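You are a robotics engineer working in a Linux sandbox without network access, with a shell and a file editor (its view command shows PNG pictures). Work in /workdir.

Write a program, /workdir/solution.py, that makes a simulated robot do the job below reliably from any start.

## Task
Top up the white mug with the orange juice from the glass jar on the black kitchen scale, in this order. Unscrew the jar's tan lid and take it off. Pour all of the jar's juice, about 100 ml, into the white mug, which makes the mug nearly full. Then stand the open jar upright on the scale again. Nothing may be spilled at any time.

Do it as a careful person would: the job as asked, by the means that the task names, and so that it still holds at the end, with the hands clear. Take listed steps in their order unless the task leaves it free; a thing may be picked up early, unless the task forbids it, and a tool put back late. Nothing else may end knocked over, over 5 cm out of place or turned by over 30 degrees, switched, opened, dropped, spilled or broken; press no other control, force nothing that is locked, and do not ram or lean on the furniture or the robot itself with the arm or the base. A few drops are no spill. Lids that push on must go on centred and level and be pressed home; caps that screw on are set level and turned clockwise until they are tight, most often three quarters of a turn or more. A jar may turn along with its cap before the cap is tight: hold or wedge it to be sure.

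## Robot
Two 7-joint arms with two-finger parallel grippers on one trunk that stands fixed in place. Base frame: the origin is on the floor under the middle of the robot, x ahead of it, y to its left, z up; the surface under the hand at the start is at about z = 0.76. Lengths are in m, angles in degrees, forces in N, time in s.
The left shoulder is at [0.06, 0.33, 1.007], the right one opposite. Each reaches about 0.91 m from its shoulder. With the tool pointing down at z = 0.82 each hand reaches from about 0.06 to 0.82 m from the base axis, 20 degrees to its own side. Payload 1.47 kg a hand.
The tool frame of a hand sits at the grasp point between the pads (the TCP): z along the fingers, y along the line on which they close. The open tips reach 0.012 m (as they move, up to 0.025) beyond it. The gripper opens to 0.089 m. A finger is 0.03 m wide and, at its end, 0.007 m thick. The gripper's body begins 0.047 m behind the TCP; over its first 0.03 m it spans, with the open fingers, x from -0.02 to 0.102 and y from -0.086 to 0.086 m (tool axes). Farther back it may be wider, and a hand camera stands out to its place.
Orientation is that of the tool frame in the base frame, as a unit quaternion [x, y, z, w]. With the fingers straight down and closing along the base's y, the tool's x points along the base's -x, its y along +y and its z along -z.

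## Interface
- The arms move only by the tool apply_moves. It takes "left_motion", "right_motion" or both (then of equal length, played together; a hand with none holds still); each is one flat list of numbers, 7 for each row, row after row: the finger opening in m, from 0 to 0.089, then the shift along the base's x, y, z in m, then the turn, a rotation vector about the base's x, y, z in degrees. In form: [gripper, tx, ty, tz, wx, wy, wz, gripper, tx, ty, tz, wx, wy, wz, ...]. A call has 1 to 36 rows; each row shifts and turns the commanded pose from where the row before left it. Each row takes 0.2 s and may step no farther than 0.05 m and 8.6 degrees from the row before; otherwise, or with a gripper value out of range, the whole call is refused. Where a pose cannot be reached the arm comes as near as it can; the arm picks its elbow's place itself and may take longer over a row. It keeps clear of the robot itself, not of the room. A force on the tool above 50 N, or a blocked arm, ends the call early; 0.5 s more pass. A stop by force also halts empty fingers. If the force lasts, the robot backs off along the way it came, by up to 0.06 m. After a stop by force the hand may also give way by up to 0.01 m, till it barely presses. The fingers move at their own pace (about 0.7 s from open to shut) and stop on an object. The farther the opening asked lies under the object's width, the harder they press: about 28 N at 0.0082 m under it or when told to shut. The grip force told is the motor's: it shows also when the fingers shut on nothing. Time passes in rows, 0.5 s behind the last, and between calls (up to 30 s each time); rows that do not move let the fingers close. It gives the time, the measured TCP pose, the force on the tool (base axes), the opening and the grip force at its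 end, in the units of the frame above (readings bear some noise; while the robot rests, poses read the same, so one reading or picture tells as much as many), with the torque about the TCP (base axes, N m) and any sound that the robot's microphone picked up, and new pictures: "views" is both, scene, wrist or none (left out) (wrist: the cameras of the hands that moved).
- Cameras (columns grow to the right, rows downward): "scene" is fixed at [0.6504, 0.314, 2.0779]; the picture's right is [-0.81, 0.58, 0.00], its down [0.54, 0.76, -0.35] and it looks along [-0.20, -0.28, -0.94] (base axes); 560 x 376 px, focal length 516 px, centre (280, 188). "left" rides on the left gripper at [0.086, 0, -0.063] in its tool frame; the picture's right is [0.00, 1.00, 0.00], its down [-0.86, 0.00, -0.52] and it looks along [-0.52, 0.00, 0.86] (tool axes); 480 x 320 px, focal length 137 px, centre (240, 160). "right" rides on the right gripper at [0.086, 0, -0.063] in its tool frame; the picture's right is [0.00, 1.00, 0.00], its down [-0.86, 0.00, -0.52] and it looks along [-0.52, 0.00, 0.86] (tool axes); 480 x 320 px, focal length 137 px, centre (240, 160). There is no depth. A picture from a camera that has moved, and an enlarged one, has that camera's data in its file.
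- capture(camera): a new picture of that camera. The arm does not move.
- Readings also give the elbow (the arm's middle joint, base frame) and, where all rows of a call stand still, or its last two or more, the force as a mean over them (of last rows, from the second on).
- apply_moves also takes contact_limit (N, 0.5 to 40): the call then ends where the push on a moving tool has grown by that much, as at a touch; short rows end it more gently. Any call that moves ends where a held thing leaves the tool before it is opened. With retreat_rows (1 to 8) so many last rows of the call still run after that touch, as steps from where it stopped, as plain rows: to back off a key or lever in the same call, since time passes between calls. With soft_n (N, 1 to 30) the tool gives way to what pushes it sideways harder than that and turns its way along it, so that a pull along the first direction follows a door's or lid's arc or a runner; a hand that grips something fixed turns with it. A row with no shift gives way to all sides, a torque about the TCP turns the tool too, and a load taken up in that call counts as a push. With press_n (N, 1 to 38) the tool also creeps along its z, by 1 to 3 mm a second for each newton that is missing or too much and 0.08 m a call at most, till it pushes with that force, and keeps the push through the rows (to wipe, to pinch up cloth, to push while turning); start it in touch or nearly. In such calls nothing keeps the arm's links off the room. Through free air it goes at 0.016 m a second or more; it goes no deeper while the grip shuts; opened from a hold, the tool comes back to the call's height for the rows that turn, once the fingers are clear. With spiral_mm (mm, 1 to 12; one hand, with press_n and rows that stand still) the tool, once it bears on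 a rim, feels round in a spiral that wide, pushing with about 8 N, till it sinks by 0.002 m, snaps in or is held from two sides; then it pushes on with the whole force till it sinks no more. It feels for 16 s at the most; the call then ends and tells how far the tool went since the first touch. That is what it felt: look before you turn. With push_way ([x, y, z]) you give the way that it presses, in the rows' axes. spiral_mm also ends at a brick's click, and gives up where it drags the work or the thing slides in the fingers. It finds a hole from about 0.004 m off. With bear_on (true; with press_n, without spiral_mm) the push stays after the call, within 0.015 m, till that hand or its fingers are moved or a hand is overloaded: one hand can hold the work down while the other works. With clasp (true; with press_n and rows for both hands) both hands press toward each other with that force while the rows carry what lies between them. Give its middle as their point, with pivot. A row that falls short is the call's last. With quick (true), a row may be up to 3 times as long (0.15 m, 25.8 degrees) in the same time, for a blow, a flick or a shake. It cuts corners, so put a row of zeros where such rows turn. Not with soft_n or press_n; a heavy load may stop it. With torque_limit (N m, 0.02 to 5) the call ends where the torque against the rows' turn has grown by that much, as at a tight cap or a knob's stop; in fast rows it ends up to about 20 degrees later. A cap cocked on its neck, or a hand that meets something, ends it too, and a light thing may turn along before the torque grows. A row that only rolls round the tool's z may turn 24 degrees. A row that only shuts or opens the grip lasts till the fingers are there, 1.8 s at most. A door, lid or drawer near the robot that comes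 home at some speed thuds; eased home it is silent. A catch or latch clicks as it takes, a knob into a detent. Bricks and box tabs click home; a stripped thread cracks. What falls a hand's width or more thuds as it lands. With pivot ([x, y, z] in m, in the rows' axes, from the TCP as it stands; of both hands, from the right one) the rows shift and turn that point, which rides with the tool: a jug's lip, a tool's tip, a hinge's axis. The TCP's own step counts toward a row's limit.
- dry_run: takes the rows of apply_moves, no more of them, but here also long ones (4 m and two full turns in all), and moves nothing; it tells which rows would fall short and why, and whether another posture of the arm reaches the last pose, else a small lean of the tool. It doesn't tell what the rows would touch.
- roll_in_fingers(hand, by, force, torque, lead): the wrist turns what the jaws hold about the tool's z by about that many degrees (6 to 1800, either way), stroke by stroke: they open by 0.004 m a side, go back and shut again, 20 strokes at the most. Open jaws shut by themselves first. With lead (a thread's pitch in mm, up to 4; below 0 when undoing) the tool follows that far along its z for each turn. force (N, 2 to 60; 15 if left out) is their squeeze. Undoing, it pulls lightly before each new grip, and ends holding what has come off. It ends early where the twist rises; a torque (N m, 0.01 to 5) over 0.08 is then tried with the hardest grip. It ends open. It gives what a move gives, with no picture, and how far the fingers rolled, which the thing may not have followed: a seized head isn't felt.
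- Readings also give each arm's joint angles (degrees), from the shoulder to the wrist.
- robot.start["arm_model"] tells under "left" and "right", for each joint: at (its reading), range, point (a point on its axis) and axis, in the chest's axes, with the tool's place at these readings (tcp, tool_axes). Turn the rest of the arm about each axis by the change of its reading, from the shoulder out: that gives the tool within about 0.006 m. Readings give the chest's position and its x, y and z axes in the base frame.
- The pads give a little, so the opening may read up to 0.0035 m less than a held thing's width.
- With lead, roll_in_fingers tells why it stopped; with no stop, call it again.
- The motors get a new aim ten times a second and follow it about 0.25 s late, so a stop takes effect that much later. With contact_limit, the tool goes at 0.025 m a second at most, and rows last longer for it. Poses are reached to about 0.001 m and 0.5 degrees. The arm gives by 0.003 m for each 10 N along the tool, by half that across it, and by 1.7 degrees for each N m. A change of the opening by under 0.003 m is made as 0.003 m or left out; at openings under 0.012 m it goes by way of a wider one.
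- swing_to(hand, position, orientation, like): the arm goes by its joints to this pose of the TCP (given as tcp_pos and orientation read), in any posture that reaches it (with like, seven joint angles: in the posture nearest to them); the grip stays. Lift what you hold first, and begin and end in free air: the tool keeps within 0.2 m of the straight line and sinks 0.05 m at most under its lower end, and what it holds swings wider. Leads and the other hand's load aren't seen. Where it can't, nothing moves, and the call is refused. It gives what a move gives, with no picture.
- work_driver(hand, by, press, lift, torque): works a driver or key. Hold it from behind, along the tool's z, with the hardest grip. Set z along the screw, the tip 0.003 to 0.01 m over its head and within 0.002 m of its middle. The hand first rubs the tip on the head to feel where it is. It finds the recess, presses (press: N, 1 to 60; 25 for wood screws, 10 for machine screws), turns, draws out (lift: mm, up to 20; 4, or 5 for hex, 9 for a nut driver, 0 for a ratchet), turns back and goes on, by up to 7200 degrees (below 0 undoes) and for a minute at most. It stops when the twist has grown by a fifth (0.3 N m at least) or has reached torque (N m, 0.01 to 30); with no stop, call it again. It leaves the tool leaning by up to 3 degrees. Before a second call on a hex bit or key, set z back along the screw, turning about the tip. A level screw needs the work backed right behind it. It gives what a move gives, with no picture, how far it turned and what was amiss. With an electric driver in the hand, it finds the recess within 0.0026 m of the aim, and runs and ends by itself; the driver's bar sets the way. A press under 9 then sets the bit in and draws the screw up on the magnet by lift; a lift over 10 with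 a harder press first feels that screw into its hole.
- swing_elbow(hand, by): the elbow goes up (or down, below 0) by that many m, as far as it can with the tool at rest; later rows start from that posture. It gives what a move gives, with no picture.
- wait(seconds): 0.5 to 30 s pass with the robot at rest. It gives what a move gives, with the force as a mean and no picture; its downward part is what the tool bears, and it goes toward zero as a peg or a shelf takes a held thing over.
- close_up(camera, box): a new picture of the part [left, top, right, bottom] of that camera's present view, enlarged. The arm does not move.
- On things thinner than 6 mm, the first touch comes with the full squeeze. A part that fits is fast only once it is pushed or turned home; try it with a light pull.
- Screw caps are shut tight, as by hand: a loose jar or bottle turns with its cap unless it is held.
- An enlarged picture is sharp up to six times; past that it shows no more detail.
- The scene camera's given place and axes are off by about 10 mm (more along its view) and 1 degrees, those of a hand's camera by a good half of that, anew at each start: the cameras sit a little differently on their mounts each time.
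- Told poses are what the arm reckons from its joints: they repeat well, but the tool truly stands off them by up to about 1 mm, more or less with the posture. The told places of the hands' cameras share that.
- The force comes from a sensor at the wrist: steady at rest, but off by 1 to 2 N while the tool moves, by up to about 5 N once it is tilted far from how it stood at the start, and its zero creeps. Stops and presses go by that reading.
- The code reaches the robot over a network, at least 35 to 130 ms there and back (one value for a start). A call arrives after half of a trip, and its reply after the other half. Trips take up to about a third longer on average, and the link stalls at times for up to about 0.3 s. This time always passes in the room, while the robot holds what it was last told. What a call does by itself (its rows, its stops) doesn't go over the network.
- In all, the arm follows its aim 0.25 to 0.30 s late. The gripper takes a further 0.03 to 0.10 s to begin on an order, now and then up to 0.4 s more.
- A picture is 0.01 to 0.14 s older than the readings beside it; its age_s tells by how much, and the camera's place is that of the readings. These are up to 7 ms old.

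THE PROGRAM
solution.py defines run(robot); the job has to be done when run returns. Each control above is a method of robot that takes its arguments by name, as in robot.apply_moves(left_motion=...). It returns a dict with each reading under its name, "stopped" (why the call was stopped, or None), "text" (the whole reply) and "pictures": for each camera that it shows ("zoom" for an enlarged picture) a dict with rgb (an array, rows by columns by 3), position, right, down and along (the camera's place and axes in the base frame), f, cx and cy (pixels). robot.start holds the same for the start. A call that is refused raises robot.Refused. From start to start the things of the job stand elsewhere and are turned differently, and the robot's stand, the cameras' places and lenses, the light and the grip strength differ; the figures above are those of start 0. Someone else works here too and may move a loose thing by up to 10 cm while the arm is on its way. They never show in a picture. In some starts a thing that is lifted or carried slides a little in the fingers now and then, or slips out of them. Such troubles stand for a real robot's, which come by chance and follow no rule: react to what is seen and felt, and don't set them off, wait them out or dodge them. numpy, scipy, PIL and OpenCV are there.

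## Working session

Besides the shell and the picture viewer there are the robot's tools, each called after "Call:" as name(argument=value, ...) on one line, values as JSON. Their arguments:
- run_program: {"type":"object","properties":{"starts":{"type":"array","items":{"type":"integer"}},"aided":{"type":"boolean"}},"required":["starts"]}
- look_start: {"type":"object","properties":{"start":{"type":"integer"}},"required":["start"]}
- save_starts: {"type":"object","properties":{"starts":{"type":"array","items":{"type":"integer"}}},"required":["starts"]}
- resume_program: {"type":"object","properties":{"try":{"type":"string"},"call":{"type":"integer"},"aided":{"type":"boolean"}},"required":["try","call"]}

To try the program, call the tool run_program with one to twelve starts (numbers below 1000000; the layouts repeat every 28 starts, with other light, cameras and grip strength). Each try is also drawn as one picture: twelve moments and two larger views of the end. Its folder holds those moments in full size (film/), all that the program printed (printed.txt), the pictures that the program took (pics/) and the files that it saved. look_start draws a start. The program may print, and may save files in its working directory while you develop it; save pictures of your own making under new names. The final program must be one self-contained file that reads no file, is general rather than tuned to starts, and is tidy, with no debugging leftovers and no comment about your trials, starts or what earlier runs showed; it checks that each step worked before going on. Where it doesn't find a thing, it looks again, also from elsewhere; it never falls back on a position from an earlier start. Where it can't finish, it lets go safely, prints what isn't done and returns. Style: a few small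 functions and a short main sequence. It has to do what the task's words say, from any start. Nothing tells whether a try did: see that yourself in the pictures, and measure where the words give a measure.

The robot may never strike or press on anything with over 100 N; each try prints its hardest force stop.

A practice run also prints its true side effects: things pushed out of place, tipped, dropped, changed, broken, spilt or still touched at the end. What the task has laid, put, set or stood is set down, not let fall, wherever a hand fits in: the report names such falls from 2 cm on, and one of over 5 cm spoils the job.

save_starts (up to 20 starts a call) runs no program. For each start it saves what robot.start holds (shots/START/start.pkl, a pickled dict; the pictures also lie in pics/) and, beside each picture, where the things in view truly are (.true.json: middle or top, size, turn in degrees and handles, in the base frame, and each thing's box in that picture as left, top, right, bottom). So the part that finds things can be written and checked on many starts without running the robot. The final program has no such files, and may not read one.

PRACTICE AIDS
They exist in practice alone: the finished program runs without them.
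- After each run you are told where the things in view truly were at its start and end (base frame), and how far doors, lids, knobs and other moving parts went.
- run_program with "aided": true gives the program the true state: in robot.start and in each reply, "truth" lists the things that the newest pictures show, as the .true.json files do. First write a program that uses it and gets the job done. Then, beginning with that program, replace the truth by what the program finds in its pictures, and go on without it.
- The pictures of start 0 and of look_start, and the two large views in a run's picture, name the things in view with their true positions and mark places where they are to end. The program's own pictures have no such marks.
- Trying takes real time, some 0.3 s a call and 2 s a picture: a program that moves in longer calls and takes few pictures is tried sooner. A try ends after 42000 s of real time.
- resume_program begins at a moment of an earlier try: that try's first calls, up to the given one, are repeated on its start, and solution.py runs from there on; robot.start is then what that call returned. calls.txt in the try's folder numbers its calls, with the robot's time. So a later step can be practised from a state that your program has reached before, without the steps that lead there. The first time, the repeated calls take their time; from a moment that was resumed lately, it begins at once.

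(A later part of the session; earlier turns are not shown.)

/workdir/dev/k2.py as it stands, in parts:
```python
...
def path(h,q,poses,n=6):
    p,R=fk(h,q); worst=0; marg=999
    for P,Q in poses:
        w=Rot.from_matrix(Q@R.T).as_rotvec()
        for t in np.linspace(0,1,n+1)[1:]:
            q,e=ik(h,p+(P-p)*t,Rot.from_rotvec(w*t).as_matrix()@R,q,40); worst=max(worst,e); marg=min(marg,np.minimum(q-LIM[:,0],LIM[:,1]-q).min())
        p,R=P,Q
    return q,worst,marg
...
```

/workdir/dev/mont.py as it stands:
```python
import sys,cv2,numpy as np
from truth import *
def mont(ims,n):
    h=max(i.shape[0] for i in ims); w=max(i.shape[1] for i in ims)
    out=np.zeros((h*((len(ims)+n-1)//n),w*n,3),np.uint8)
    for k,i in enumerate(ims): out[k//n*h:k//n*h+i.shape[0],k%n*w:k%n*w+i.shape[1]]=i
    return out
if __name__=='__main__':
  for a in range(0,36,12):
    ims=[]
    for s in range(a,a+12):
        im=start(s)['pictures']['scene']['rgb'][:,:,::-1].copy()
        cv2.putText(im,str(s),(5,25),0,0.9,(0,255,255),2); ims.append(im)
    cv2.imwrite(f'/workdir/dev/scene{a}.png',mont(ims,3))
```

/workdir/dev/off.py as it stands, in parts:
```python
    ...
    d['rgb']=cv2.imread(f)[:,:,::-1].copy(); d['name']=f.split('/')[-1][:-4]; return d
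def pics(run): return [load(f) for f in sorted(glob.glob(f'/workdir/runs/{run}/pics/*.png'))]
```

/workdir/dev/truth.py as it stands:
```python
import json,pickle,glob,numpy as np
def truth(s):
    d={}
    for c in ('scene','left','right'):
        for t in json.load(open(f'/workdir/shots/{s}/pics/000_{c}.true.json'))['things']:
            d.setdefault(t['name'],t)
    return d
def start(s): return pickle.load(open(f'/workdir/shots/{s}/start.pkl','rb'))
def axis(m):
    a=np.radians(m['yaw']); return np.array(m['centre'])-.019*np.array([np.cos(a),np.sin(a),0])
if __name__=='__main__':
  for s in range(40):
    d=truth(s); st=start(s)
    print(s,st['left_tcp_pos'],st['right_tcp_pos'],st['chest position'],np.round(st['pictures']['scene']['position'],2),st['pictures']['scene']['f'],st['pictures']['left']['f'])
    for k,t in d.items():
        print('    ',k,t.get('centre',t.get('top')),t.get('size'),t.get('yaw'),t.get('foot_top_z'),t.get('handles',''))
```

```bash
cd /workdir/dev && python - <<'E'
import cv2,glob
from mont import mont
ims=[]
for d in sorted(glob.glob('../runs/032_*')):
    i=cv2.resize(cv2.imread(d+'/end_mug.png'),(220,200)); cv2.putText(i,d[-3:],(3,14),0,.5,(0,255,255),1); ims.append(i)
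    z=sorted(glob.glob(d+'/pics/*_zoom.png'))[-2]; ims.append(cv2.resize(cv2.imread(z),(220,200)))
cv2.imwrite('z.png',mont(ims,6))
E
sed -n '/>> unscrew_lid/,/<< unscrew_lid/p' ../runs/032_start201/log.txt | cut -c1-190 | head -22; grep -E "bare_spot \(" ../runs/032_start210/log.txt
```

```text
>> unscrew_lid
31.3 swing l 0 2.4s [0.6878, 0.1902, 1.0197] F [0.0, -0.1, -0.1] T [0.0, -0.02, 0.02] w 0.0888 0.0 [70, 26, -63, 102, 14, 38, 20]  
  look left lid
   search lid 0.7274 0.1998 score 0.44
   fit lid (np.complex128(0.7277+0.1992j), array([0.7277, 0.1992, 0.868 ]))
33.7 apply l 7 2.4s [0.7274, 0.1994, 0.9105] F [0.0, 0.2, -0.1] T [-0.03, 0.01, 0.0] w 0.0888 0.0 [28, 52, -33, 55, 26, 79, -22]  
36.1 apply l 9 2.4s [0.727, 0.1991, 0.8771] F [-0.3, 0.0, 0.0] T [-0.01, -0.04, 0.01] w 0.0888 0.0 [28, 53, -32, 59, 26, 74, -23]  
38.0 apply l 1 1.9s [0.7271, 0.1998, 0.8771] F [0.6, 0.4, 0.1] T [0.0, 0.01, 0.0] w 0.0699 27.7 [28, 53, -33, 60, 26, 74, -23]  
45.8 apply l 36 7.8s [0.7273, 0.1987, 0.8775] F [-1.8, -0.6, 0.8] T [0.04, -0.22, -0.17] w 0.0689 25.1 [33, 56, -43, 59, 35, 77, 46]  
46.8 apply l 1 1.0s [0.7273, 0.199, 0.8774] F [0.2, -0.2, 0.0] T [0.02, 0.03, -0.02] w 0.0837 0.1 [34, 57, -45, 58, 37, 78, 45]  
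49.4 apply l 9 2.6s [0.727, 0.1997, 0.8746] F [-0.3, 0.3, -0.2] T [-0.01, -0.04, 0.0] w 0.0837 0.1 [29, 53, -34, 59, 28, 75, -24]  
51.0 apply l 1 1.6s [0.7273, 0.199, 0.8757] F [0.1, 0.0, -0.1] T [-0.02, 0.02, 0.0] w 0.0697 27.8 [29, 53, -34, 59, 28, 75, -24] pop 
58.8 apply l 36 7.8s [0.7271, 0.1988, 0.8759] F [-0.9, -2.1, 2.3] T [0.04, -0.01, -0.11] w 0.0689 26.4 [34, 56, -44, 59, 37, 77, 45] snap 
59.8 apply l 1 1.0s [0.7268, 0.1991, 0.8748] F [-0.1, -0.2, 0.2] T [0.03, -0.02, 0.0] w 0.0837 0.1 [34, 56, -44, 59, 37, 77, 45]  
62.3 apply l 9 2.5s [0.7281, 0.1992, 0.876] F [0.0, -0.1, -0.2] T [0.01, 0.01, -0.01] w 0.0837 0.0 [28, 54, -33, 59, 27, 75, -24]  
64.0 apply l 1 1.7s [0.7282, 0.1997, 0.8764] F [0.6, -0.2, 0.2] T [0.04, 0.01, 0.01] w 0.0697 27.8 [29, 53, -34, 59, 27, 75, -24]  
71.9 apply l 36 7.9s [0.7279, 0.1996, 0.8766] F [-0.5, 0.2, 0.6] T [0.01, 0.01, -0.27] w 0.0691 26.4 [33, 56, -44, 58, 36, 77, 45]  
72.9 apply l 1 1.0s [0.7278, 0.1996, 0.8767] F [-0.2, -0.2, 0.0] T [0.02, -0.02, -0.02] w 0.0837 0.1 [33, 56, -44, 58, 36, 77, 46]  
75.4 apply l 9 2.5s [0.7278, 0.1988, 0.8756] F [-0.1, -0.1, 0.2] T [0.02, -0.01, 0.0] w 0.0837 0.0 [28, 53, -33, 59, 27, 74, -23]  
77.0 apply l 1 1.6s [0.7278, 0.1996, 0.8758] F [0.1, 0.0, 2.0] T [0.0, -0.03, -0.02] w 0.0691 28.4 [28, 53, -33, 59, 27, 75, -23]  
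84.8 apply l 36 7.8s [0.7278, 0.1996, 0.8756] F [0.9, 0.5, 0.0] T [0.07, 0.05, -0.37] w 0.0691 27.7 [33, 56, -43, 58, 36, 77, 44]  
85.8 apply l 1 1.0s [0.7277, 0.1995, 0.8757] F [-0.3, 0.0, 0.2] T [0.0, -0.05, 0.0] w 0.084 0.0 [33, 56, -43, 58, 36, 77, 45]  
<< bare_spot (0.6277968231611892+0.3455167605633802j)
```

View /workdir/dev/z.png

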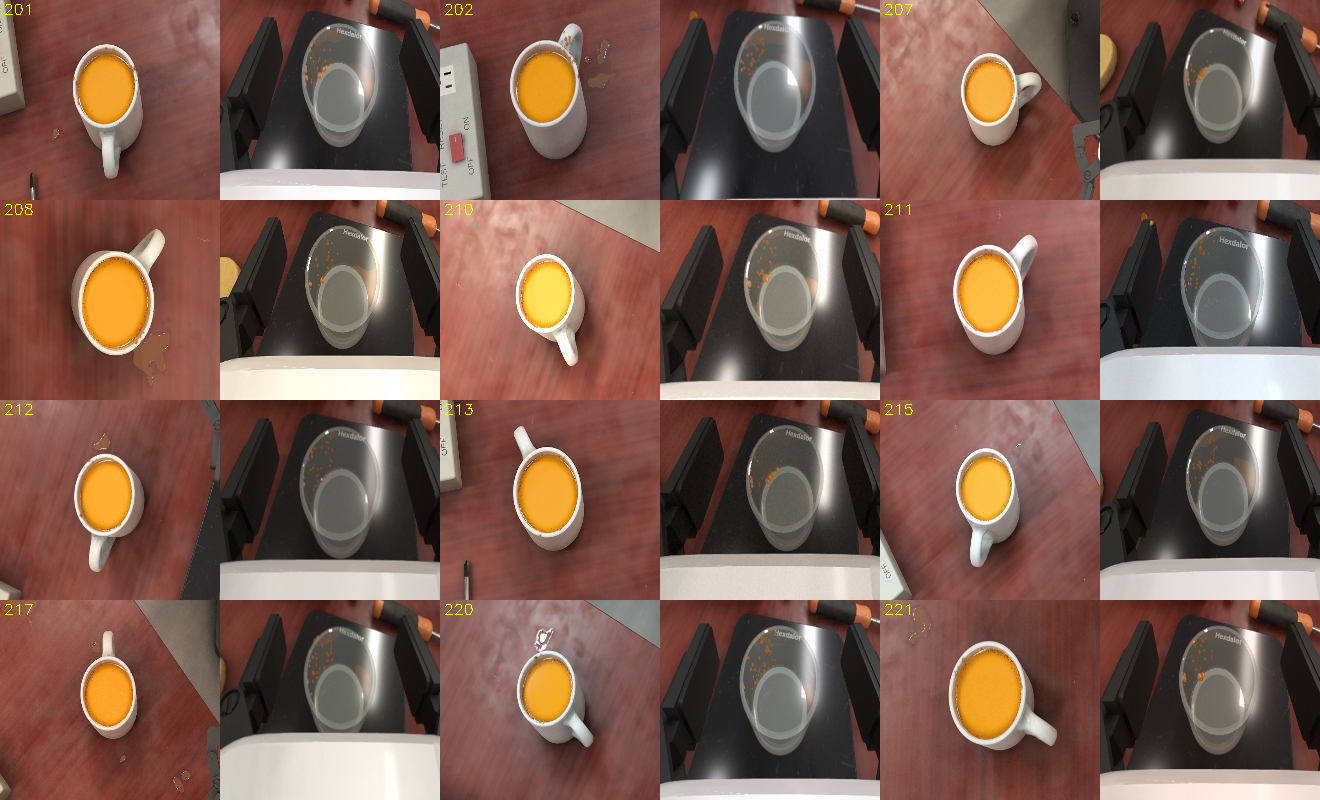

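```bash
cd /workdir && wc -l dev/core.py && sed -n 1,330p dev/core.py
```

```text
563 dev/core.py
"""Top up the white mug with the juice from the jar on the scale.

The right hand holds the jar and pours, the left hand unscrews the lid.
A place on the table is a complex number x + iy; a pose is (position, rotation matrix).
"""
from collections import namedtuple
from contextlib import suppress

import cv2
import numpy as np
from scipy.spatial.transform import Rotation

# A round top: its height, the colour channel that shows it best, and its edges as
# (radius, +1 where it gets brighter outward or -1 where it gets darker).
Top = namedtuple("Top", "name z channel edges")
LID = Top("lid", 0.868, 1, [(0.035, -1)])
RIM = Top("rim", 0.852, 2, [(0.035, -1)])
OPEN_JAR = Top("open jar", RIM.z, 2, [(0.035, -1), (0.0315, 1)])
MUG = Top("mug", 0.855, 2, [(0.039, -1), (0.035, 1)])
Sight = namedtuple("Sight", "place centre axes")

SHOULDER = {"left": 0.06 + 0.33j, "right": 0.06 - 0.33j}
HAND_CAMERA = np.array([0.086, 0.0, -0.063])
POSTURE = {"left": [35, 20, -25, 100, 10, 60, -10], "right": [50, 55, 0, 90, -140, 55, 160]}
OPEN, SHUT = 0.089, 0.0
TABLE_Z, JAR_FLOOR_Z, JAR_RADIUS = 0.76, 0.783, 0.035
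HOLD_Z, HOLD_PITCH, HOLD_SHORT = 0.822, 13, 0.003    # the right hand on the standing jar
LID_GRASP_Z, LID_REST_Z = 0.876, 0.794               # the left hand on the lid: on the jar, on the table
LID_REACH = 0.69                                     # of the left hand, pointing down
CARRY = 0.115                                        # lift at which the jar clears the mug
MOST_SLIDE = 0.014                                   # of the jar in the fingers
LIP_SHORT = 0.006                                    # of the mug's middle
LIP_HEIGHT = ([0, 30, 40, 50, 60, 70, 90], [0.112, 0.074, 0.058, 0.046, 0.038, 0.031, 0.024])
READY_TILT, FULL_TILT = 30, 114


class Trouble(Exception):
    """A step did not work."""


# Geometry

def heading(yaw):
    return np.exp(1j * np.radians(yaw))


def bearing(hand, place):
    return np.angle(place - SHOULDER[hand], deg=True)


def at(place, z):
    return np.stack(np.broadcast_arrays(np.real(place), np.imag(place), z), -1)


def square(half, cell):
    steps = np.arange(-round(half / cell), round(half / cell) + 1) * cell
    return steps[:, None] + 1j * steps


def aim(yaw, pitch):
    """The tool pointing along yaw and down by pitch, its camera on top."""
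    level = np.array([[0, 0, 1], [0, -1, 0], [1, 0, 0]])
    return Rotation.from_euler("ZY", [yaw, pitch], degrees=True).as_matrix() @ level


def shifted(pose, sideways=0j, up=0.0):
    return pose[0] + at(sideways, up), pose[1]


def holding(jar, yaw, lift=0.0, back=0.0):
    """The right hand's pose round the upright jar."""
    return at(jar - (HOLD_SHORT + back) * heading(yaw), HOLD_Z + lift), aim(yaw, HOLD_PITCH)


def pouring(mug, style, tilt, slide):
    """The right hand's pose with the jar tilted and its lip over the mug."""
    yaw = bearing("right", mug) + style[0] + style[1] * tilt
    way = heading(yaw + style[2])
    tip = Rotation.from_rotvec(at(1j * way, 0) * tilt, degrees=True).as_matrix()
    position, rotation = holding(-complex(*slide[:2]) * heading(yaw), yaw, -slide[2])
    lip = at(mug - LIP_SHORT * way, MUG.z + np.interp(tilt, *LIP_HEIGHT))
    return lip + tip @ (position - at(JAR_RADIUS * way, RIM.z)), tip @ rotation


# Pictures

def project(picture, points):
    right, down, along = np.moveaxis((points - picture["position"]) @ picture["axes"].T, -1, 0)
    scale = picture["f"] / np.maximum(along, 1e-3)
    return picture["cx"] + scale * right, picture["cy"] + scale * down


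def sample(picture, points):
    """What the picture shows at a grid of points in space."""
    columns, rows = (np.clip(p, -1, 9999).astype(np.float32) for p in project(picture, points))
    return cv2.remap(picture["rgb"].astype(np.float32), columns, rows, cv2.INTER_LINEAR,
                     borderMode=cv2.BORDER_REPLICATE)


def ramp(value, zero, one):
    return np.clip((value - zero) / (one - zero), 0, 1)


def colours(rgb):
    """How far each pixel is tan, juice orange and white, each from 0 to 1."""
    r, g, b = np.moveaxis(np.log(rgb + 8), -1, 0)
    red, yellow, lit = r - g, g - b, ramp(rgb[..., 1], 55, 95)
    tan = lit * ramp(yellow, 0.12, 0.22) * ramp(yellow, 0.8, 0.62) * ramp(red, 0.42, 0.3)
    juice = ramp(rgb[..., 0], 70, 110) * ramp(yellow, 0.5, 0.8) * ramp(red, 0.75, 0.6)
    white = lit * ramp(yellow, 0.35, 0.22) * ramp(red, 0.35, 0.22)
    return tan, juice, white


def ring_mean(mask, inner, outer, cell):
    radius = abs(square(outer, cell))
    ring = ((radius >= inner) & (radius <= outer)).astype(np.float32)
    return cv2.filter2D(mask, -1, ring / ring.sum(), borderType=cv2.BORDER_CONSTANT).clip(0)


def search(picture, top, near, half, jar, cell=0.002):
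    """The place in a square round near that best shows the top's edges and colours, and its score.

    The open jar resembles the mug, so the mug is not sought at the jar's place.
    """
    places = near + square(half, cell)
    rgb = sample(picture, at(places, top.z))
    along_x, along_y = np.gradient(cv2.GaussianBlur(np.log(rgb[..., top.channel] + 30), (0, 0), 0.6), cell)
    score = 0
    for way in heading(np.arange(48) * 7.5):
        slope = (along_x + 1j * along_y) / way
        for radius, sign in top.edges:
            edge = np.maximum(sign * slope.real - abs(slope.imag), 0)
            shift = np.round(-radius * way / cell)
            score += np.roll(edge / (edge + 25), (int(shift.real), int(shift.imag)), (0, 1)) / 48
    tan, juice, white = colours(rgb)
    if top is LID:
        score *= ring_mean(tan, 0, 0.031, cell) / 2
    elif top is MUG:
        score *= np.sqrt(ring_mean(white, 0.035, 0.039, cell) * ring_mean(np.maximum(white, juice), 0, 0.035, cell))
        score *= 0.3 + 0.2 * ramp(ring_mean(juice, 0, 0.035, cell), 0, 0.1)
        score *= jar is None or abs(places - jar) > 0.07
    return places.flat[score.argmax()], score.max()


def fit(picture, top, place):
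    """Fit the top's circles to the picture, near that place and at any distance. None if they are not there."""
    centre, ways = at(place, top.z), at(heading(np.arange(72) * 5), 0)
    ray = centre - picture["position"]
    steps = np.mgrid[-3:4, -3:4, -3:4].reshape(3, -1).T @ np.array([[1, 0, 0], [0, 1, 0], ray / JAR_RADIUS]) / 3
    brightness = np.log(picture["rgb"][..., top.channel] + 30.0)
    for reach in 0.008 * 0.5 ** np.arange(5):
        gap = max(reach / 2, 0.0005)
        blur = max(0.5, 0.6 * gap * picture["f"] / np.linalg.norm(ray))
        soft = dict(picture, rgb=cv2.GaussianBlur(brightness, (0, 0), blur))
        centres, score = centre + reach * steps, 0
        for radius, sign in top.edges:
            outside, inside = (sample(soft, centres[:, None] + (radius + g) * ways) for g in (gap, -gap))
            edge = np.maximum(sign * (outside - inside), 0)
            score += (edge / (edge + 0.1)).mean(1) / len(top.edges)
        centre = centres[score.argmax()]
    ray = centre - picture["position"]
    level = centre + ray * (top.z - centre[2]) / ray[2]
    return Sight(complex(*level[:2]), centre, picture["axes"]) if score.max() > 0.48 else None


# The robot

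class Bot:
    """The robot with its latest readings, the grips asked for and what is known of its cameras' mounts."""

    def __init__(self, robot):
        self.robot, self.readings = robot, dict(robot.start)
        self.opening = {"left": OPEN, "right": OPEN}
        self.mount_error = {camera: np.zeros(3) for camera in ("scene", "left", "right")}
        self.home = self.seat = None    # where the jar stood at first, and where it stood last
        self.yaw = None                 # of the right hand on the standing jar
        self.jar_top = LID

    def call(self, control, **arguments):
        reply = getattr(self.robot, control)(**arguments)
        self.readings.update(reply)
        return reply

    def pose(self, hand):
        rotation = Rotation.from_quat(self.readings[hand + "_orientation"]).as_matrix()
        return np.array(self.readings[hand + "_tcp_pos"]), rotation

    def rows(self, hand, poses, step, degrees):
        rows, last = [], self.pose(hand)
        for pose in poses:
            shift, turn = pose[0] - last[0], Rotation.from_matrix(pose[1] @ last[1].T).as_rotvec(degrees=True)
            count = int(max(np.linalg.norm(shift) / step, np.linalg.norm(turn) / degrees)) + 1
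            rows += [[self.opening[hand], *shift / count, *turn / count]] * count
            last = pose
        return np.array(rows)

    def attempt(self, hand, *poses, step=0.045, degrees=8.55, **options):
        """Move through the poses; tells why the hand was stopped, if it was."""
        rows = self.rows(hand, poses, step, degrees)
        for first in range(0, len(rows), 36):
            motion = {hand + "_motion": rows[first:first + 36].ravel().tolist()}
            stopped = self.call("apply_moves", **motion, **options)["stopped"]
            if stopped:
                return stopped
        return None

    def move(self, hand, *poses, **options):
        stopped = self.attempt(hand, *poses, **options)
        if stopped or np.linalg.norm(self.pose(hand)[0] - poses[-1][0]) > 0.01:
            raise Trouble(f"the {hand} hand did not arrive: {stopped or 'out of reach'}")

    def swing(self, hand, pose):
        """Go through free air to the pose: into the arm's working posture, or straight if there is no such way."""
        try:
            reply = self.call("swing_to", hand=hand, position=pose[0].tolist(), like=POSTURE[hand],
                              orientation=Rotation.from_matrix(pose[1]).as_quat().tolist())
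        except self.robot.Refused:
            return self.move(hand, pose)
        if reply["stopped"]:
            raise Trouble(f"the {hand} hand did not arrive: {reply['stopped']}")

    def touches(self, hand, pose, newtons, step=0.004):
        """Go gently to the pose; tells whether something was met on the way."""
        return bool(self.attempt(hand, pose, step=step, contact_limit=newtons))

    def reaches(self, hand, poses):
        motion = {hand + "_motion": self.rows(hand, poses, 1.0, 90).ravel().tolist()}
        return "every row is in reach" in self.robot.dry_run(**motion)["text"]

    def grip(self, hand, opening):
        self.opening[hand] = opening
        self.call("apply_moves", **{hand + "_motion": [opening] + [0.0] * 6})

    def holds(self, hand):
        """Whether the hand is shut on something as wide as the jar and its lid."""
        return self.opening[hand] == SHUT and abs(self.readings[hand + "_width"] - 2 * JAR_RADIUS) < 0.006

    def picture(self, camera, box=None):
        if box is None:
            picture = self.call("capture", camera=camera)["pictures"][camera]
        else:
            picture = self.call("close_up", camera=camera, box=box)["pictures"]["zoom"]
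        axes = np.array([picture["right"], picture["down"], picture["along"]])
        return dict(picture, axes=axes, position=picture["position"] + self.mount_error[camera] @ axes)

    def look(self, camera, top, near=0.65 + 0j, half=0.6):
        """This camera's sight of the top, or None."""
        picture = self.picture(camera)
        place, score = search(picture, top, near, half, self.seat)
        if score < 0.2:
            return None
        columns, rows = project(picture, at(place + square(0.05, 0.05), top.z))
        height, width = picture["rgb"].shape[:2]
        box = np.clip([columns.min(), rows.min(), columns.max(), rows.max()], 0, [width, height] * 2)
        return fit(self.picture(camera, box.tolist()), top, place)

    def calibrate(self, camera, sight, true_centre):
        self.mount_error[camera] += sight.axes @ (true_centre - sight.centre)


# Finding things

def park_left(bot):
    bot.swing("left", (at(0.42 + 0.42j, 1.12), aim(-60, 90)))


def find(bot, top):
    """The rough place of the lid or the mug; the left camera looks from elsewhere if need be."""
    for camera in ("scene", "right", "left"):
        sight = bot.look(camera, top)
        if sight:
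            return sight.place
    for place, yaw in ((0.5 + 0.25j, -15), (0.5 + 0.1j, -45)):
        bot.swing("left", (at(place, 1.2), aim(yaw, 55)))
        sight = bot.look("left", top)
        park_left(bot)
        if sight:
            return sight.place
    raise Trouble(f"the {top.name} is not to be seen")


def look_down_on_lid(bot, near, yaw, height):
    rotation = aim(yaw, 59)
    bot.swing("left", (at(near, LID.z + height) - rotation @ HAND_CAMERA, rotation))
    return bot.look("left", LID, near, 0.2)


def survey_jar(bot):
    """The jar's exact place. Two looks with the hand turned cancel the error of the camera's mount."""
    for _ in range(3):
        first = look_down_on_lid(bot, find(bot, LID), -55, 0.21)
        second = first and look_down_on_lid(bot, first.place, 35, 0.21)
        if second and abs(second.place - first.place) < 0.025:
            jar = (complex(*first.centre[:2]) * 1j - complex(*second.centre[:2])) / (1j - 1)
            bot.calibrate("left", second, at(jar, LID.z))
            return jar
        park_left(bot)
    raise Trouble("the jar's place could not be measured")


def bare_spot(bot, jar):
    """The plainest patch of table left of the scale, as the left camera sees it."""
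    picture, liked = bot.picture("left"), jar - 0.05 + 0.195j
    spots = (liked + 0.015j + square(0.03, 0.015)).ravel()
    patches = np.log(sample(picture, at(spots[:, None] + square(0.055, 0.005).ravel(), TABLE_Z)) + 30)
    oddness = abs(patches - np.median(patches, (0, 1))).max(2).clip(0.3).mean(1)
    return spots[np.argmin(oddness + 0.05 * abs(spots - liked))]


def view_of_held_jar(bot):
    """The right camera's picture, placed as if the hand held the jar standing at the origin."""
    picture, (position, rotation), upright = bot.picture("right"), bot.pose("right"), holding(0j, 0)
    turn = rotation @ upright[1].T
    return dict(picture, position=(picture["position"] - position) @ turn + upright[0], axes=picture["axes"] @ turn)


def shows_juice(view):
    return colours(sample(view, at(square(0.018, 0.002), JAR_FLOOR_Z)))[1].mean() > 0.2


def jar_slide(bot):
    """How far the open jar has slid in the fingers (ahead, left, up), or None if it is no longer held well."""
    rim = bot.holds("right") and fit(view_of_held_jar(bot), RIM, 0j)
    if rim and np.linalg.norm(rim.centre - at(0j, RIM.z)) < MOST_SLIDE:
        return rim.centre - at(0j, RIM.z)
    return None


# Taking and putting down
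```

```bash
cd /workdir && sed -n 330,800p dev/core.py
```

```text
def grasp_yaw(jar, mug):
    """A yaw that suits the right wrist and keeps the knuckles off the mug and its handle."""
    yaws = bearing("right", jar) - np.arange(25, 51, 5)
    flank = np.array([-0.02 - 0.06j, -0.058 - 0.086j, -0.1 - 0.055j, -0.15 - 0.05j])
    gaps = abs(jar + heading(yaws)[:, None] * flank - mug).min(1)
    return yaws[np.argmax(gaps.clip(0, 0.09))]


def over_jar(bot):
    return holding(bot.seat, bot.yaw, 0.075, 0.008)


def close_on_jar(bot):
    bot.move("right", over_jar(bot))
    if not bot.touches("right", holding(bot.seat, bot.yaw), 6):
        bot.grip("right", SHUT)
    return bot.holds("right")


def take_jar(bot):
    """Close the right hand round the jar where it stands. Gives a free spot for the lid."""
    for _ in range(3):
        bot.home = bot.seat = jar = survey_jar(bot)
        spot = bare_spot(bot, jar)
        park_left(bot)
        sight = bot.look("scene", LID, jar, 0.12)
        if sight and abs(sight.place - jar) < 0.04:
            bot.calibrate("scene", sight, at(jar, LID.z))
        bot.yaw = grasp_yaw(jar, find(bot, MUG))
        bot.swing("right", holding(jar, bot.yaw, 0.12, 0.1))
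        sight = bot.look("right", LID, jar, 0.12)
        if sight and abs(sight.place - jar) < 0.02:
            if close_on_jar(bot):
                bot.calibrate("right", sight, at(jar, LID.z))
                return spot
            bot.grip("right", OPEN)
            bot.move("right", over_jar(bot))
        bot.move("right", holding(jar - 0.2j, bot.yaw, 0.25, 0.15))
    raise Trouble("the jar could not be grasped")


def set_down(bot, hand, pose):
    """Lower what the hand holds toward the pose until it is borne from below."""
    for _ in range(4):
        before = bot.pose(hand)[0][2]
        touched = bot.touches(hand, shifted(pose, up=-0.004), 3.5, step=0.003)
        height = bot.pose(hand)[0][2]
        if not touched or height < pose[0][2] + 0.003 or height > before - 0.002:
            break


def stand_jar(bot, place):
    """Stand the jar at the place on the scale, let go and see where it stands, also if it slipped out."""
    if bot.holds("right") and bot.pose("right")[0][2] > HOLD_Z + 0.06:
        bot.attempt("right", holding(place, bot.yaw, CARRY), holding(place, bot.yaw, 0.045), step=0.035, degrees=6)
    if bot.holds("right"):
        set_down(bot, "right", holding(place, bot.yaw))
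    bot.grip("right", OPEN)
    bot.seat = complex(*bot.pose("right")[0][:2]) + HOLD_SHORT * heading(bot.yaw)
    for viewpoint in (over_jar(bot), holding(bot.seat, bot.yaw, 0.09, 0.06)):
        bot.move("right", viewpoint, step=0.02)
        sight = bot.look("right", bot.jar_top, bot.seat, 0.08)
        if sight and abs(sight.centre[2] - bot.jar_top.z) < 0.01:
            bot.seat = sight.place
            return
    raise Trouble("the jar is not standing on the scale")


def regrasp(bot, place):
    for _ in range(3):
        stand_jar(bot, place)
        if close_on_jar(bot):
            return
    raise Trouble("the jar could not be grasped again")


# The lid

def bring_in_reach(bot):
    """Where the left hand cannot reach the lid, stand the jar nearer to it on the scale."""
    too_far = abs(bot.home - SHOULDER["left"]) - LID_REACH
    if too_far > 0:
        nearer = bot.home + min(1.1 * too_far, 0.075) * heading(142)
        bot.attempt("right", holding(bot.home, bot.yaw, 0.008), holding(nearer, bot.yaw, 0.008), step=0.012)
        regrasp(bot, nearer)


def unscrew_lid(bot):
    """Turn the lid back by a full turn, slowly so that the pads do not skid, and draw it off. Tells if it came."""
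    sight = look_down_on_lid(bot, bot.seat, bot.yaw, 0.25)
    if not sight or abs(sight.place - bot.seat) > 0.012:
        return False
    start, end = ((at(sight.place, LID_GRASP_Z), aim(bot.yaw + turn, 90)) for turn in (-36, 36))
    bot.move("left", (at(sight.place, LID_GRASP_Z + 0.09), aim(bot.yaw - 36, 78)), shifted(start, up=0.035))
    if bot.touches("left", start, 8):
        return False
    for stroke in range(5):
        if stroke:
            bot.grip("left", 0.084)
            bot.move("left", start)
        bot.grip("left", SHUT)
        if not bot.holds("left") or bot.attempt("left", end, degrees=2.05):
            return False
    bot.attempt("left", shifted(end, up=0.028), step=0.001)
    return bot.holds("left") and bot.readings["left_wrist_force"][2] > -5


def lay_lid(bot, spot):
    rest, aside = (at(spot, LID_REST_Z), aim(0, 90)), shifted(bot.pose("left"), 0.1j * heading(bot.yaw))
    bot.attempt("left", aside, shifted(rest, up=0.05), shifted(rest, up=0.015), step=0.03)
    if bot.holds("left"):
        set_down(bot, "left", rest)
    else:
        print("The lid slipped out of the fingers.")


def clear_hand(bot, hand):
    """Open the hand and take it straight up."""
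    bot.grip(hand, OPEN)
    position, rotation = bot.pose(hand)
    bot.attempt(hand, (np.maximum(position, [-np.inf, -np.inf, 0.96]), rotation), step=0.03)


def take_lid_off(bot, spot):
    """Take the lid off and lay it on the spot; the open jar's rim then calibrates the right camera."""
    for _ in range(3):
        if unscrew_lid(bot):
            lay_lid(bot, spot)
        clear_hand(bot, "left")
        park_left(bot)
        view = view_of_held_jar(bot)
        rim = fit(view, RIM, 0j)
        if rim and shows_juice(view):
            bot.calibrate("right", rim, at(0j, RIM.z))
            bot.jar_top = OPEN_JAR
            return
        regrasp(bot, bot.seat)
    raise Trouble("the lid does not come off")


# The pour

def pouring_style(bot, mug):
    """A (yaw from the mug's bearing, yaw per degree of tilt, side of the lip) that the arm can follow."""
    for style in [(-25, gain, side) for side in (45, 55) for gain in (0.15, 0.3, 0.45)]:
        tilts = np.linspace(0, FULL_TILT + 4, 12)
        if bot.reaches("right", [pouring(mug, style, tilt, np.zeros(3)) for tilt in tilts]):
            return style
    raise Trouble("the mug is out of reach")


def lift_jar(bot):
    """Lift the jar, at first only a little to see that the grasp holds. Gives its slide."""
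    for _ in range(10):
        bot.attempt("right", holding(bot.seat, bot.yaw, 0.03), step=0.008)
        slide = jar_slide(bot)
        if slide is not None:
            if not bot.attempt("right", holding(bot.seat, bot.yaw, CARRY), step=0.03) and bot.holds("right"):
                return slide
            print("The jar slipped out of the fingers; juice may be spilled.")
        regrasp(bot, bot.seat)
    raise Trouble("the jar does not stay in the fingers")


def bring_to_mug(bot):
    """Bring the jar up to the mug, ready to pour, with a close look at both. Gives the pour's poses."""
    mug, slide = find(bot, MUG), lift_jar(bot)
    for _ in range(6):
        style = pouring_style(bot, mug)
        back = -0.07 * heading(bearing("right", mug) + style[0] + style[2])
        upright = shifted(pouring(mug, style, 0, slide), back)
        bot.move("right", upright, shifted(pouring(mug, style, READY_TILT, slide), back, 0.03), step=0.03, degrees=6)
        sight, slide = bot.look("right", MUG, mug, 0.2), jar_slide(bot)
        if not sight or slide is None:
            bot.move("right", upright, degrees=6)
            regrasp(bot, bot.seat)
            mug, slide = find(bot, MUG), lift_jar(bot)
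        elif abs(sight.place - mug) > 0.025:
            mug = sight.place
        else:
            poses = [pouring(sight.place, style, tilt, slide) for tilt in np.linspace(READY_TILT, FULL_TILT, 12)]
            return [shifted(pouring(sight.place, style, 0, slide), up=0.01)] + poses
    raise Trouble("the jar could not be brought to the mug safely")


def pour(bot):
    """Tip the jar in one brisk sweep, so that the juice leaves the lip instead of running down the glass."""
    upright, ready, *sweep = bring_to_mug(bot)
    bot.move("right", shifted(ready, up=0.015), ready, step=0.02)
    bot.move("right", *sweep)
    bot.call("wait", seconds=2)
    bot.move("right", *sweep[-2::-1], ready, upright)
    bot.attempt("right", holding(bot.home, bot.yaw, CARRY))
    if bot.holds("right") and shows_juice(view_of_held_jar(bot)):
        raise Trouble("there is juice left in the jar")


def put_jar_back(bot):
    stand_jar(bot, bot.home)
    if abs(bot.seat - bot.home) > 0.025 and close_on_jar(bot):
        bot.attempt("right", holding(bot.seat, bot.yaw, 0.008), holding(bot.home, bot.yaw, 0.008), step=0.012)
        stand_jar(bot, bot.home)
    bot.move("right", holding(bot.seat, bot.yaw, 0.18, 0.1), step=0.03)


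def let_go(bot):
    """Stand the jar on the scale if it is still held, and take both hands clear."""
    with suppress(Trouble, bot.robot.Refused):
        clear_hand(bot, "left")
        park_left(bot)
    with suppress(Trouble, bot.robot.Refused):
        if bot.holds("right"):
            stand_jar(bot, bot.seat)
    with suppress(Trouble, bot.robot.Refused):
        clear_hand(bot, "right")


def run(robot):
    bot = Bot(robot)
    to_do = ["take the lid off", "pour the juice", "stand the jar on the scale"]
    try:
        bot.attempt("right", (at(0.36 - 0.25j, 1.15), bot.pose("right")[1]))
        park_left(bot)
        lid_spot = take_jar(bot)
        bring_in_reach(bot)
        take_lid_off(bot, lid_spot)
        to_do.pop(0)
        pour(bot)
        to_do.pop(0)
        put_jar_back(bot)
    except (Trouble, robot.Refused) as trouble:
        print(f"Not done: {', '.join(to_do)} ({trouble}).")
        let_go(bot)
```

```bash
cd /workdir && ls runs | tail -14; ls runs/032_start208 runs/032_start208/film; cat runs/032_start208/calls.txt | cut -c1-140 | tail -32; cat runs/032_start208/printed.txt | tail -20; cat dev/dbg.py; cat dev/mont.py
```

```text
031_start134
031_start138
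032_start201
032_start202
032_start207
032_start208
032_start210
032_start211
032_start212
032_start213
032_start215
032_start217
032_start220
032_start221
runs/032_start208:
calls.txt
end_mug.png
film
film.png
log.txt
pics
printed.txt
solution.py

runs/032_start208/film:
00_0s.png
01_10s.png
02_13s.png
03_26s.png
04_45s.png
05_63s.png
06_84s.png
07_103s.png
08_111s.png
09_126s.png
10_140s.png
11_144s.png
45 96.3 s apply_moves
46 102.5 s apply_moves
47 105.7 s apply_moves
48 107.1 s apply_moves
49 108.7 s apply_moves
50 110.5 s swing_to
51 110.6 s capture
52 110.7 s capture
53 111.0 s close_up
54 112.5 s apply_moves
55 112.6 s capture
56 113.8 s apply_moves
57 113.9 s dry_run
58 118.7 s apply_moves
59 118.7 s capture
60 118.8 s close_up
61 119.0 s capture
62 120.6 s apply_moves
63 123.4 s apply_moves
64 125.9 s wait
65 129.6 s apply_moves
66 132.8 s apply_moves
67 132.9 s capture
68 134.9 s apply_moves
69 139.0 s apply_moves
70 140.0 s apply_moves
71 141.4 s apply_moves
72 141.5 s capture
73 141.6 s close_up
74 143.2 s apply_moves
75 143.3 s capture
76 143.6 s close_up
jar 0.6281 0.1502; The lid slipped out of the fingers.
slide [0, 0, 0]; slide [0, 0, 0]; 

# ---- development wrapper ----
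np.set_printoptions(precision=4, suppress=True, linewidth=200)
_log = open('log.txt', 'w')
def _p(*a): print(*a, file=_log); _log.flush()
_call = Bot.call
def _call2(self, control, **k):
    t = self.readings['clock']
    try: r = _call(self, control, **k)
    except self.robot.Refused as e:
        _p('REFUSED', control, e); print('REFUSED', control, k.get('hand'), end='; '); raise
    if control in ('apply_moves', 'swing_to', 'wait'):
        for h in ('left', 'right'):
            if h + '_motion' in k or k.get('hand') == h or (control == 'wait' and h == 'right'):
                n = self.readings
                _p('%.1f' % n['clock'], control[:5], h[0], len(k.get(h + '_motion', [])) // 7, '%.1fs' % (n['clock'] - t), n[h + '_tcp_pos'], 'F', n[h + '_wrist_force'], 'T', n[h + '_torque'], 'w', n[h + '_width'], n[h + '_gripper_force'], np.round(n[h + '_joint angles']).astype(int).tolist(), r.get('heard') or '', r['stopped'] or '')
    if r.get('heard') and r['heard'] != 'pop': print('heard', r['heard'], 'at', r['clock'])
    return r
Bot.call = _call2
_search = search
def search(picture, top, near, half, jar):
    p, s = _search(picture, top, near, half, jar); _p('   search', top.name, '%.4f %.4f score %.2f' % (p.real, p.imag, s)); return p, s
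_fit = fit
def fit(picture, top, place):
    r = _fit(picture, top, place); _p('   fit', top.name, r and (np.round(r.place, 4), r.centre)); return r
_look = Bot.look
def _look2(self, camera, top, *a):
    _p('  look', camera, top.name); return _look(self, camera, top, *a)
Bot.look = _look2
def _wrap(name, loud=None):
    f = globals()[name]
    def g(*a, **k):
        _p('>>', name); r = f(*a, **k); _p('<<', name, r if name != 'bring_to_mug' else '')
        if loud: print(loud(r), end='; ')
        return r
    globals()[name] = g
for _n in ('take_jar', 'bare_spot', 'set_down', 'bring_in_reach', 'unscrew_lid', 'take_lid_off', 'pour', 'stand_jar', 'pouring_style', 'grasp_yaw', 'find', 'bring_to_mug', 'shows_juice', 'let_go'): _wrap(_n)
_wrap('survey_jar', lambda r: 'jar %.4f %.4f' % (r.real, r.imag))
_wrap('jar_slide', lambda r: 'slide %s' % (None if r is None else np.round(r * 1e3).astype(int).tolist()))
_wrap('regrasp', lambda r: 'REGRASP')
_B = []
_init = Bot.__init__
def _init2(self, robot): _init(self, robot); _B.append(self)
Bot.__init__ = _init2
_run = run
def run(robot):
    _run(robot)
    b = Bot(robot)
    pic = b.picture('scene'); p, s = _search(pic, MUG, .65 + 0j, .6, _B[0].seat)
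    c, r = project(pic, at(p + square(.08, .08), .82)); H, W = pic['rgb'].shape[:2]
    z = b.picture('scene', np.clip([c.min(), r.min(), c.max(), r.max()], 0, [W, H] * 2).tolist()); cv2.imwrite('end_mug.png', z['rgb'][:, :, ::-1])
import sys,cv2,numpy as np
from truth import *
def mont(ims,n):
    h=max(i.shape[0] for i in ims); w=max(i.shape[1] for i in ims)
    out=np.zeros((h*((len(ims)+n-1)//n),w*n,3),np.uint8)
    for k,i in enumerate(ims): out[k//n*h:k//n*h+i.shape[0],k%n*w:k%n*w+i.shape[1]]=i
    return out
if __name__=='__main__':
  for a in range(0,36,12):
    ims=[]
    for s in range(a,a+12):
        im=start(s)['pictures']['scene']['rgb'][:,:,::-1].copy()
        cv2.putText(im,str(s),(5,25),0,0.9,(0,255,255),2); ims.append(im)
    cv2.imwrite(f'/workdir/dev/scene{a}.png',mont(ims,3))
```

View /workdir/z.png

```text
The path /workdir/z.png does not exist. Please provide a valid path.
```

```bash
cd /workdir && cat > dev/endm.py <<'E'
import sys,glob,cv2,numpy as np
sys.path.insert(0,'/workdir/dev')
from mont import mont
ims=[]
for d in sorted(sum([glob.glob('/workdir/runs/'+p+'*') for p in sys.argv[1:]],[])):
    im=cv2.imread(d+'/end_mug.png')
    if im is None: continue
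    im=cv2.resize(im,(380,int(380*im.shape[0]/im.shape[1])))[:380]
    cv2.putText(im,d.split('/')[-1],(5,22),0,0.7,(0,0,255),2); ims.append(im)
cv2.imwrite('/workdir/dev/z.png',mont(ims,4))
E
cd dev && python endm.py 032_; cat rp.py; cat mk.sh; ls
```

```text
import cv2,glob,sys
from mont import mont
ims=[]
for spec in sys.argv[2:]:
    run,sl=spec.split(':',1); f=sorted(glob.glob(f'../runs/{run}/pics/*_right.png')); f=eval('f['+sl+']')
    for x in f:
        i=cv2.imread(x)[60:300,120:360].copy(); cv2.putText(i,run[9:]+' '+x.split('/')[-1][:3],(3,14),0,.5,(0,255,255),1); ims.append(i)
cv2.imwrite('z.png',mont(ims,int(sys.argv[1])))
cd /workdir; cat dev/core.py dev/dbg.py > solution.py
core.py
core_v2.py
dbg.py
drop.py
drop2.py
e1.py
e10.py
e2.py
e3.py
e4.py
e5.py
e6.py
e7.py
e8.py
e9.py
endm.py
f1.py
f2.py
f3.py
f4.py
f5.py
g2.py
geo.py
k2.py
kin.py
lib.py
m.py
mk.sh
mont.py
off.py
ov.py
px.sh
rp.py
scene0.png
scene12.png
scene24.png
sweep.py
truth.py
v0.py
v1.py
v2.py
v3.py
vis.py
z.png
z1.png
```

View /workdir/dev/z.png

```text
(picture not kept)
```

```bash
cd /workdir && cat dev/px.sh; echo ----; cat dev/sweep.py | head -60; echo ----; cat dev/off.py; echo ----; tail -42 runs/032_start208/log.txt | cut -c1-230; cat dev/truth.py | head -40
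```

```text
cd /workdir; (cat dev/lib.py; echo "$1"; cat dev/e9.py) > solution.py
----
from geo import *
hs=lambda th:np.interp(th,[0,45,60,90,120],[.08,.04,.03,.018,.015])
for psi in (45,60):
  for D in (.42,.5,.6,.68,.74,.8,.84):
    o=[]
    for dy,k in ((-25,0),(-25,.2),(-25,.35),(-25,.5),(-25,.65),(-20,.5)):
        beta=20; mug=np.array([.06,-.33])+D*np.array([np.cos(np.radians(beta)),np.sin(np.radians(beta))])
        q=np.array([40,50,4,90,-140,45,150.]); ok=True; marg=999; zmin=999; j6=999
        for th in range(0,116,5):
            p,R,m,T=pour(mug,beta+dy+k*th,psi,th,.02,hs(th))
            q,e=kin.ik('right',p,R,q)
            if e>1e-3: ok=False;break
            mm=np.minimum(q-kin.LIM[:,0],kin.LIM[:,1]-q); marg=min(marg,mm[[0,1,2,4,5,6]].min()); j6=min(j6,q[5]); zmin=min(zmin,q[3])
        o.append('%3d/%3d/%3d'%(marg,j6,zmin) if ok else 'fail@%3d   '%th)
    print(D,psi,o)
----
import json,glob,cv2,numpy as np,re
def load(f):
    d=json.load(open(f[:-4]+'.json')); d={k:(np.array(v) if isinstance(v,list) else v) for k,v in d.items()}
    d['rgb']=cv2.imread(f)[:,:,::-1].copy(); d['name']=f.split('/')[-1][:-4]; return d
def pics(run): return [load(f) for f in sorted(glob.glob(f'/workdir/runs/{run}/pics/*.png'))]
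----
>> pour
>> bring_to_mug
>> find
  look scene mug
   search mug 0.5400 -0.1640 score 0.69
   fit mug (np.complex128(0.5395-0.1664j), array([ 0.5405, -0.1641,  0.8724]))
<< find (0.5394927536231884-0.16636714975845412j)
112.5 apply r 4 2.0s [0.6248, 0.1492, 0.8519] F [-0.3, -0.5, -3.4] T [0.02, -0.07, 0.09] w 0.0679 27.5 [46, 44, 2, 95, -133, 46, 150]  
>> jar_slide
   fit rim (np.complex128(0.0002+0.0005j), array([0.0002, 0.0005, 0.852 ]))
<< jar_slide [0.0002 0.0005 0.    ]
113.8 apply r 3 1.3s [0.6253, 0.1489, 0.9353] F [-0.6, -0.9, -3.7] T [0.03, -0.08, 0.13] w 0.0679 28.0 [44, 35, 3, 97, -128, 40, 142]  
>> pouring_style
<< pouring_style (-25, 0.15, 45)
118.7 apply r 21 4.9s [0.4449, -0.2452, 0.9539] F [0.2, -0.5, -3.4] T [0.08, -0.09, 0.1] w 0.0679 27.5 [25, -33, -7, 164, -101, 28, 92]  
  look right mug
   search mug 0.5355 -0.1704 score 0.63
   fit mug (np.complex128(0.5353-0.17j), array([ 0.534 , -0.1706,  0.8578]))
>> jar_slide
   fit rim (np.complex128(-0+0.0005j), array([-0.    ,  0.0005,  0.852 ]))
<< jar_slide [-0.      0.0005  0.    ]
<< bring_to_mug 
120.6 apply r 5 1.9s [0.4951, -0.2048, 0.9217] F [-0.1, -0.6, -2.8] T [0.09, -0.03, 0.12] w 0.0679 27.2 [28, -13, -5, 152, -108, 32, 106]  
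123.4 apply r 11 2.8s [0.5228, -0.1841, 0.9256] F [-0.1, 0.1, -1.8] T [0.08, -0.07, 0.06] w 0.0679 27.1 [38, 19, 3, 111, -54, 83, 4]  
125.9 wait r 0 2.5s [0.5229, -0.1842, 0.9254] F [-0.2, -0.2, -2.1] T [0.09, -0.08, 0.07] w 0.0679 27.7 [38, 19, 3, 111, -54, 83, 4]  
129.6 apply r 15 3.7s [0.5006, -0.1957, 0.9465] F [-0.2, -0.6, -2.6] T [0.03, -0.15, 0.12] w 0.0679 27.5 [31, -12, 0, 158, -131, 51, 153]  
132.8 apply r 9 3.2s [0.625, 0.1478, 0.9372] F [0.0, -0.5, -2.9] T [0.04, -0.14, 0.11] w 0.0679 27.3 [40, 35, 8, 97, -128, 42, 139]  
>> shows_juice
<< shows_juice False
<< pour None
>> stand_jar
134.9 apply r 3 2.1s [0.625, 0.1499, 0.8671] F [0.1, -0.6, -2.4] T [0.02, -0.07, 0.11] w 0.0679 27.2 [40, 43, 8, 96, -134, 47, 146]  
>> set_down
139.0 apply r 17 4.1s [0.6253, 0.1508, 0.8231] F [-0.1, -0.5, -0.4] T [-0.02, -0.08, 0.11] w 0.0679 27.9 [42, 48, 7, 94, -136, 49, 150]  stopped in row 17 (right hand): the force on the tool changed by as much as was asked; the co
<< set_down None
140.0 apply r 1 1.0s [0.6253, 0.1508, 0.8231] F [-0.3, -0.8, 0.2] T [0.02, -0.03, 0.14] w 0.0888 0.1 [42, 48, 7, 94, -136, 49, 150]  
141.4 apply r 4 1.4s [0.6168, 0.1476, 0.8963] F [-0.1, -0.5, 0.2] T [0.01, -0.02, 0.09] w 0.0888 0.1 [41, 38, 8, 99, -132, 46, 144]  
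  look right open jar
   search open jar 0.6282 0.1516 score 0.98
   fit open jar (np.complex128(0.628+0.1514j), array([0.6273, 0.1512, 0.854 ]))
<< stand_jar None
143.2 apply r 5 1.8s [0.529, 0.1252, 1.0023] F [-0.2, -0.8, 0.1] T [0.01, -0.05, 0.11] w 0.0883 0.1 [43, 15, 11, 116, -120, 45, 136]  
import json,pickle,glob,numpy as np
def truth(s):
    d={}
    for c in ('scene','left','right'):
        for t in json.load(open(f'/workdir/shots/{s}/pics/000_{c}.true.json'))['things']:
            d.setdefault(t['name'],t)
    return d
def start(s): return pickle.load(open(f'/workdir/shots/{s}/start.pkl','rb'))
def axis(m):
    a=np.radians(m['yaw']); return np.array(m['centre'])-.019*np.array([np.cos(a),np.sin(a),0])
if __name__=='__main__':
  for s in range(40):
    d=truth(s); st=start(s)
    print(s,st['left_tcp_pos'],st['right_tcp_pos'],st['chest position'],np.round(st['pictures']['scene']['position'],2),st['pictures']['scene']['f'],st['pictures']['left']['f'])
    for k,t in d.items():
        print('    ',k,t.get('centre',t.get('top')),t.get('size'),t.get('yaw'),t.get('foot_top_z'),t.get('handles',''))
```

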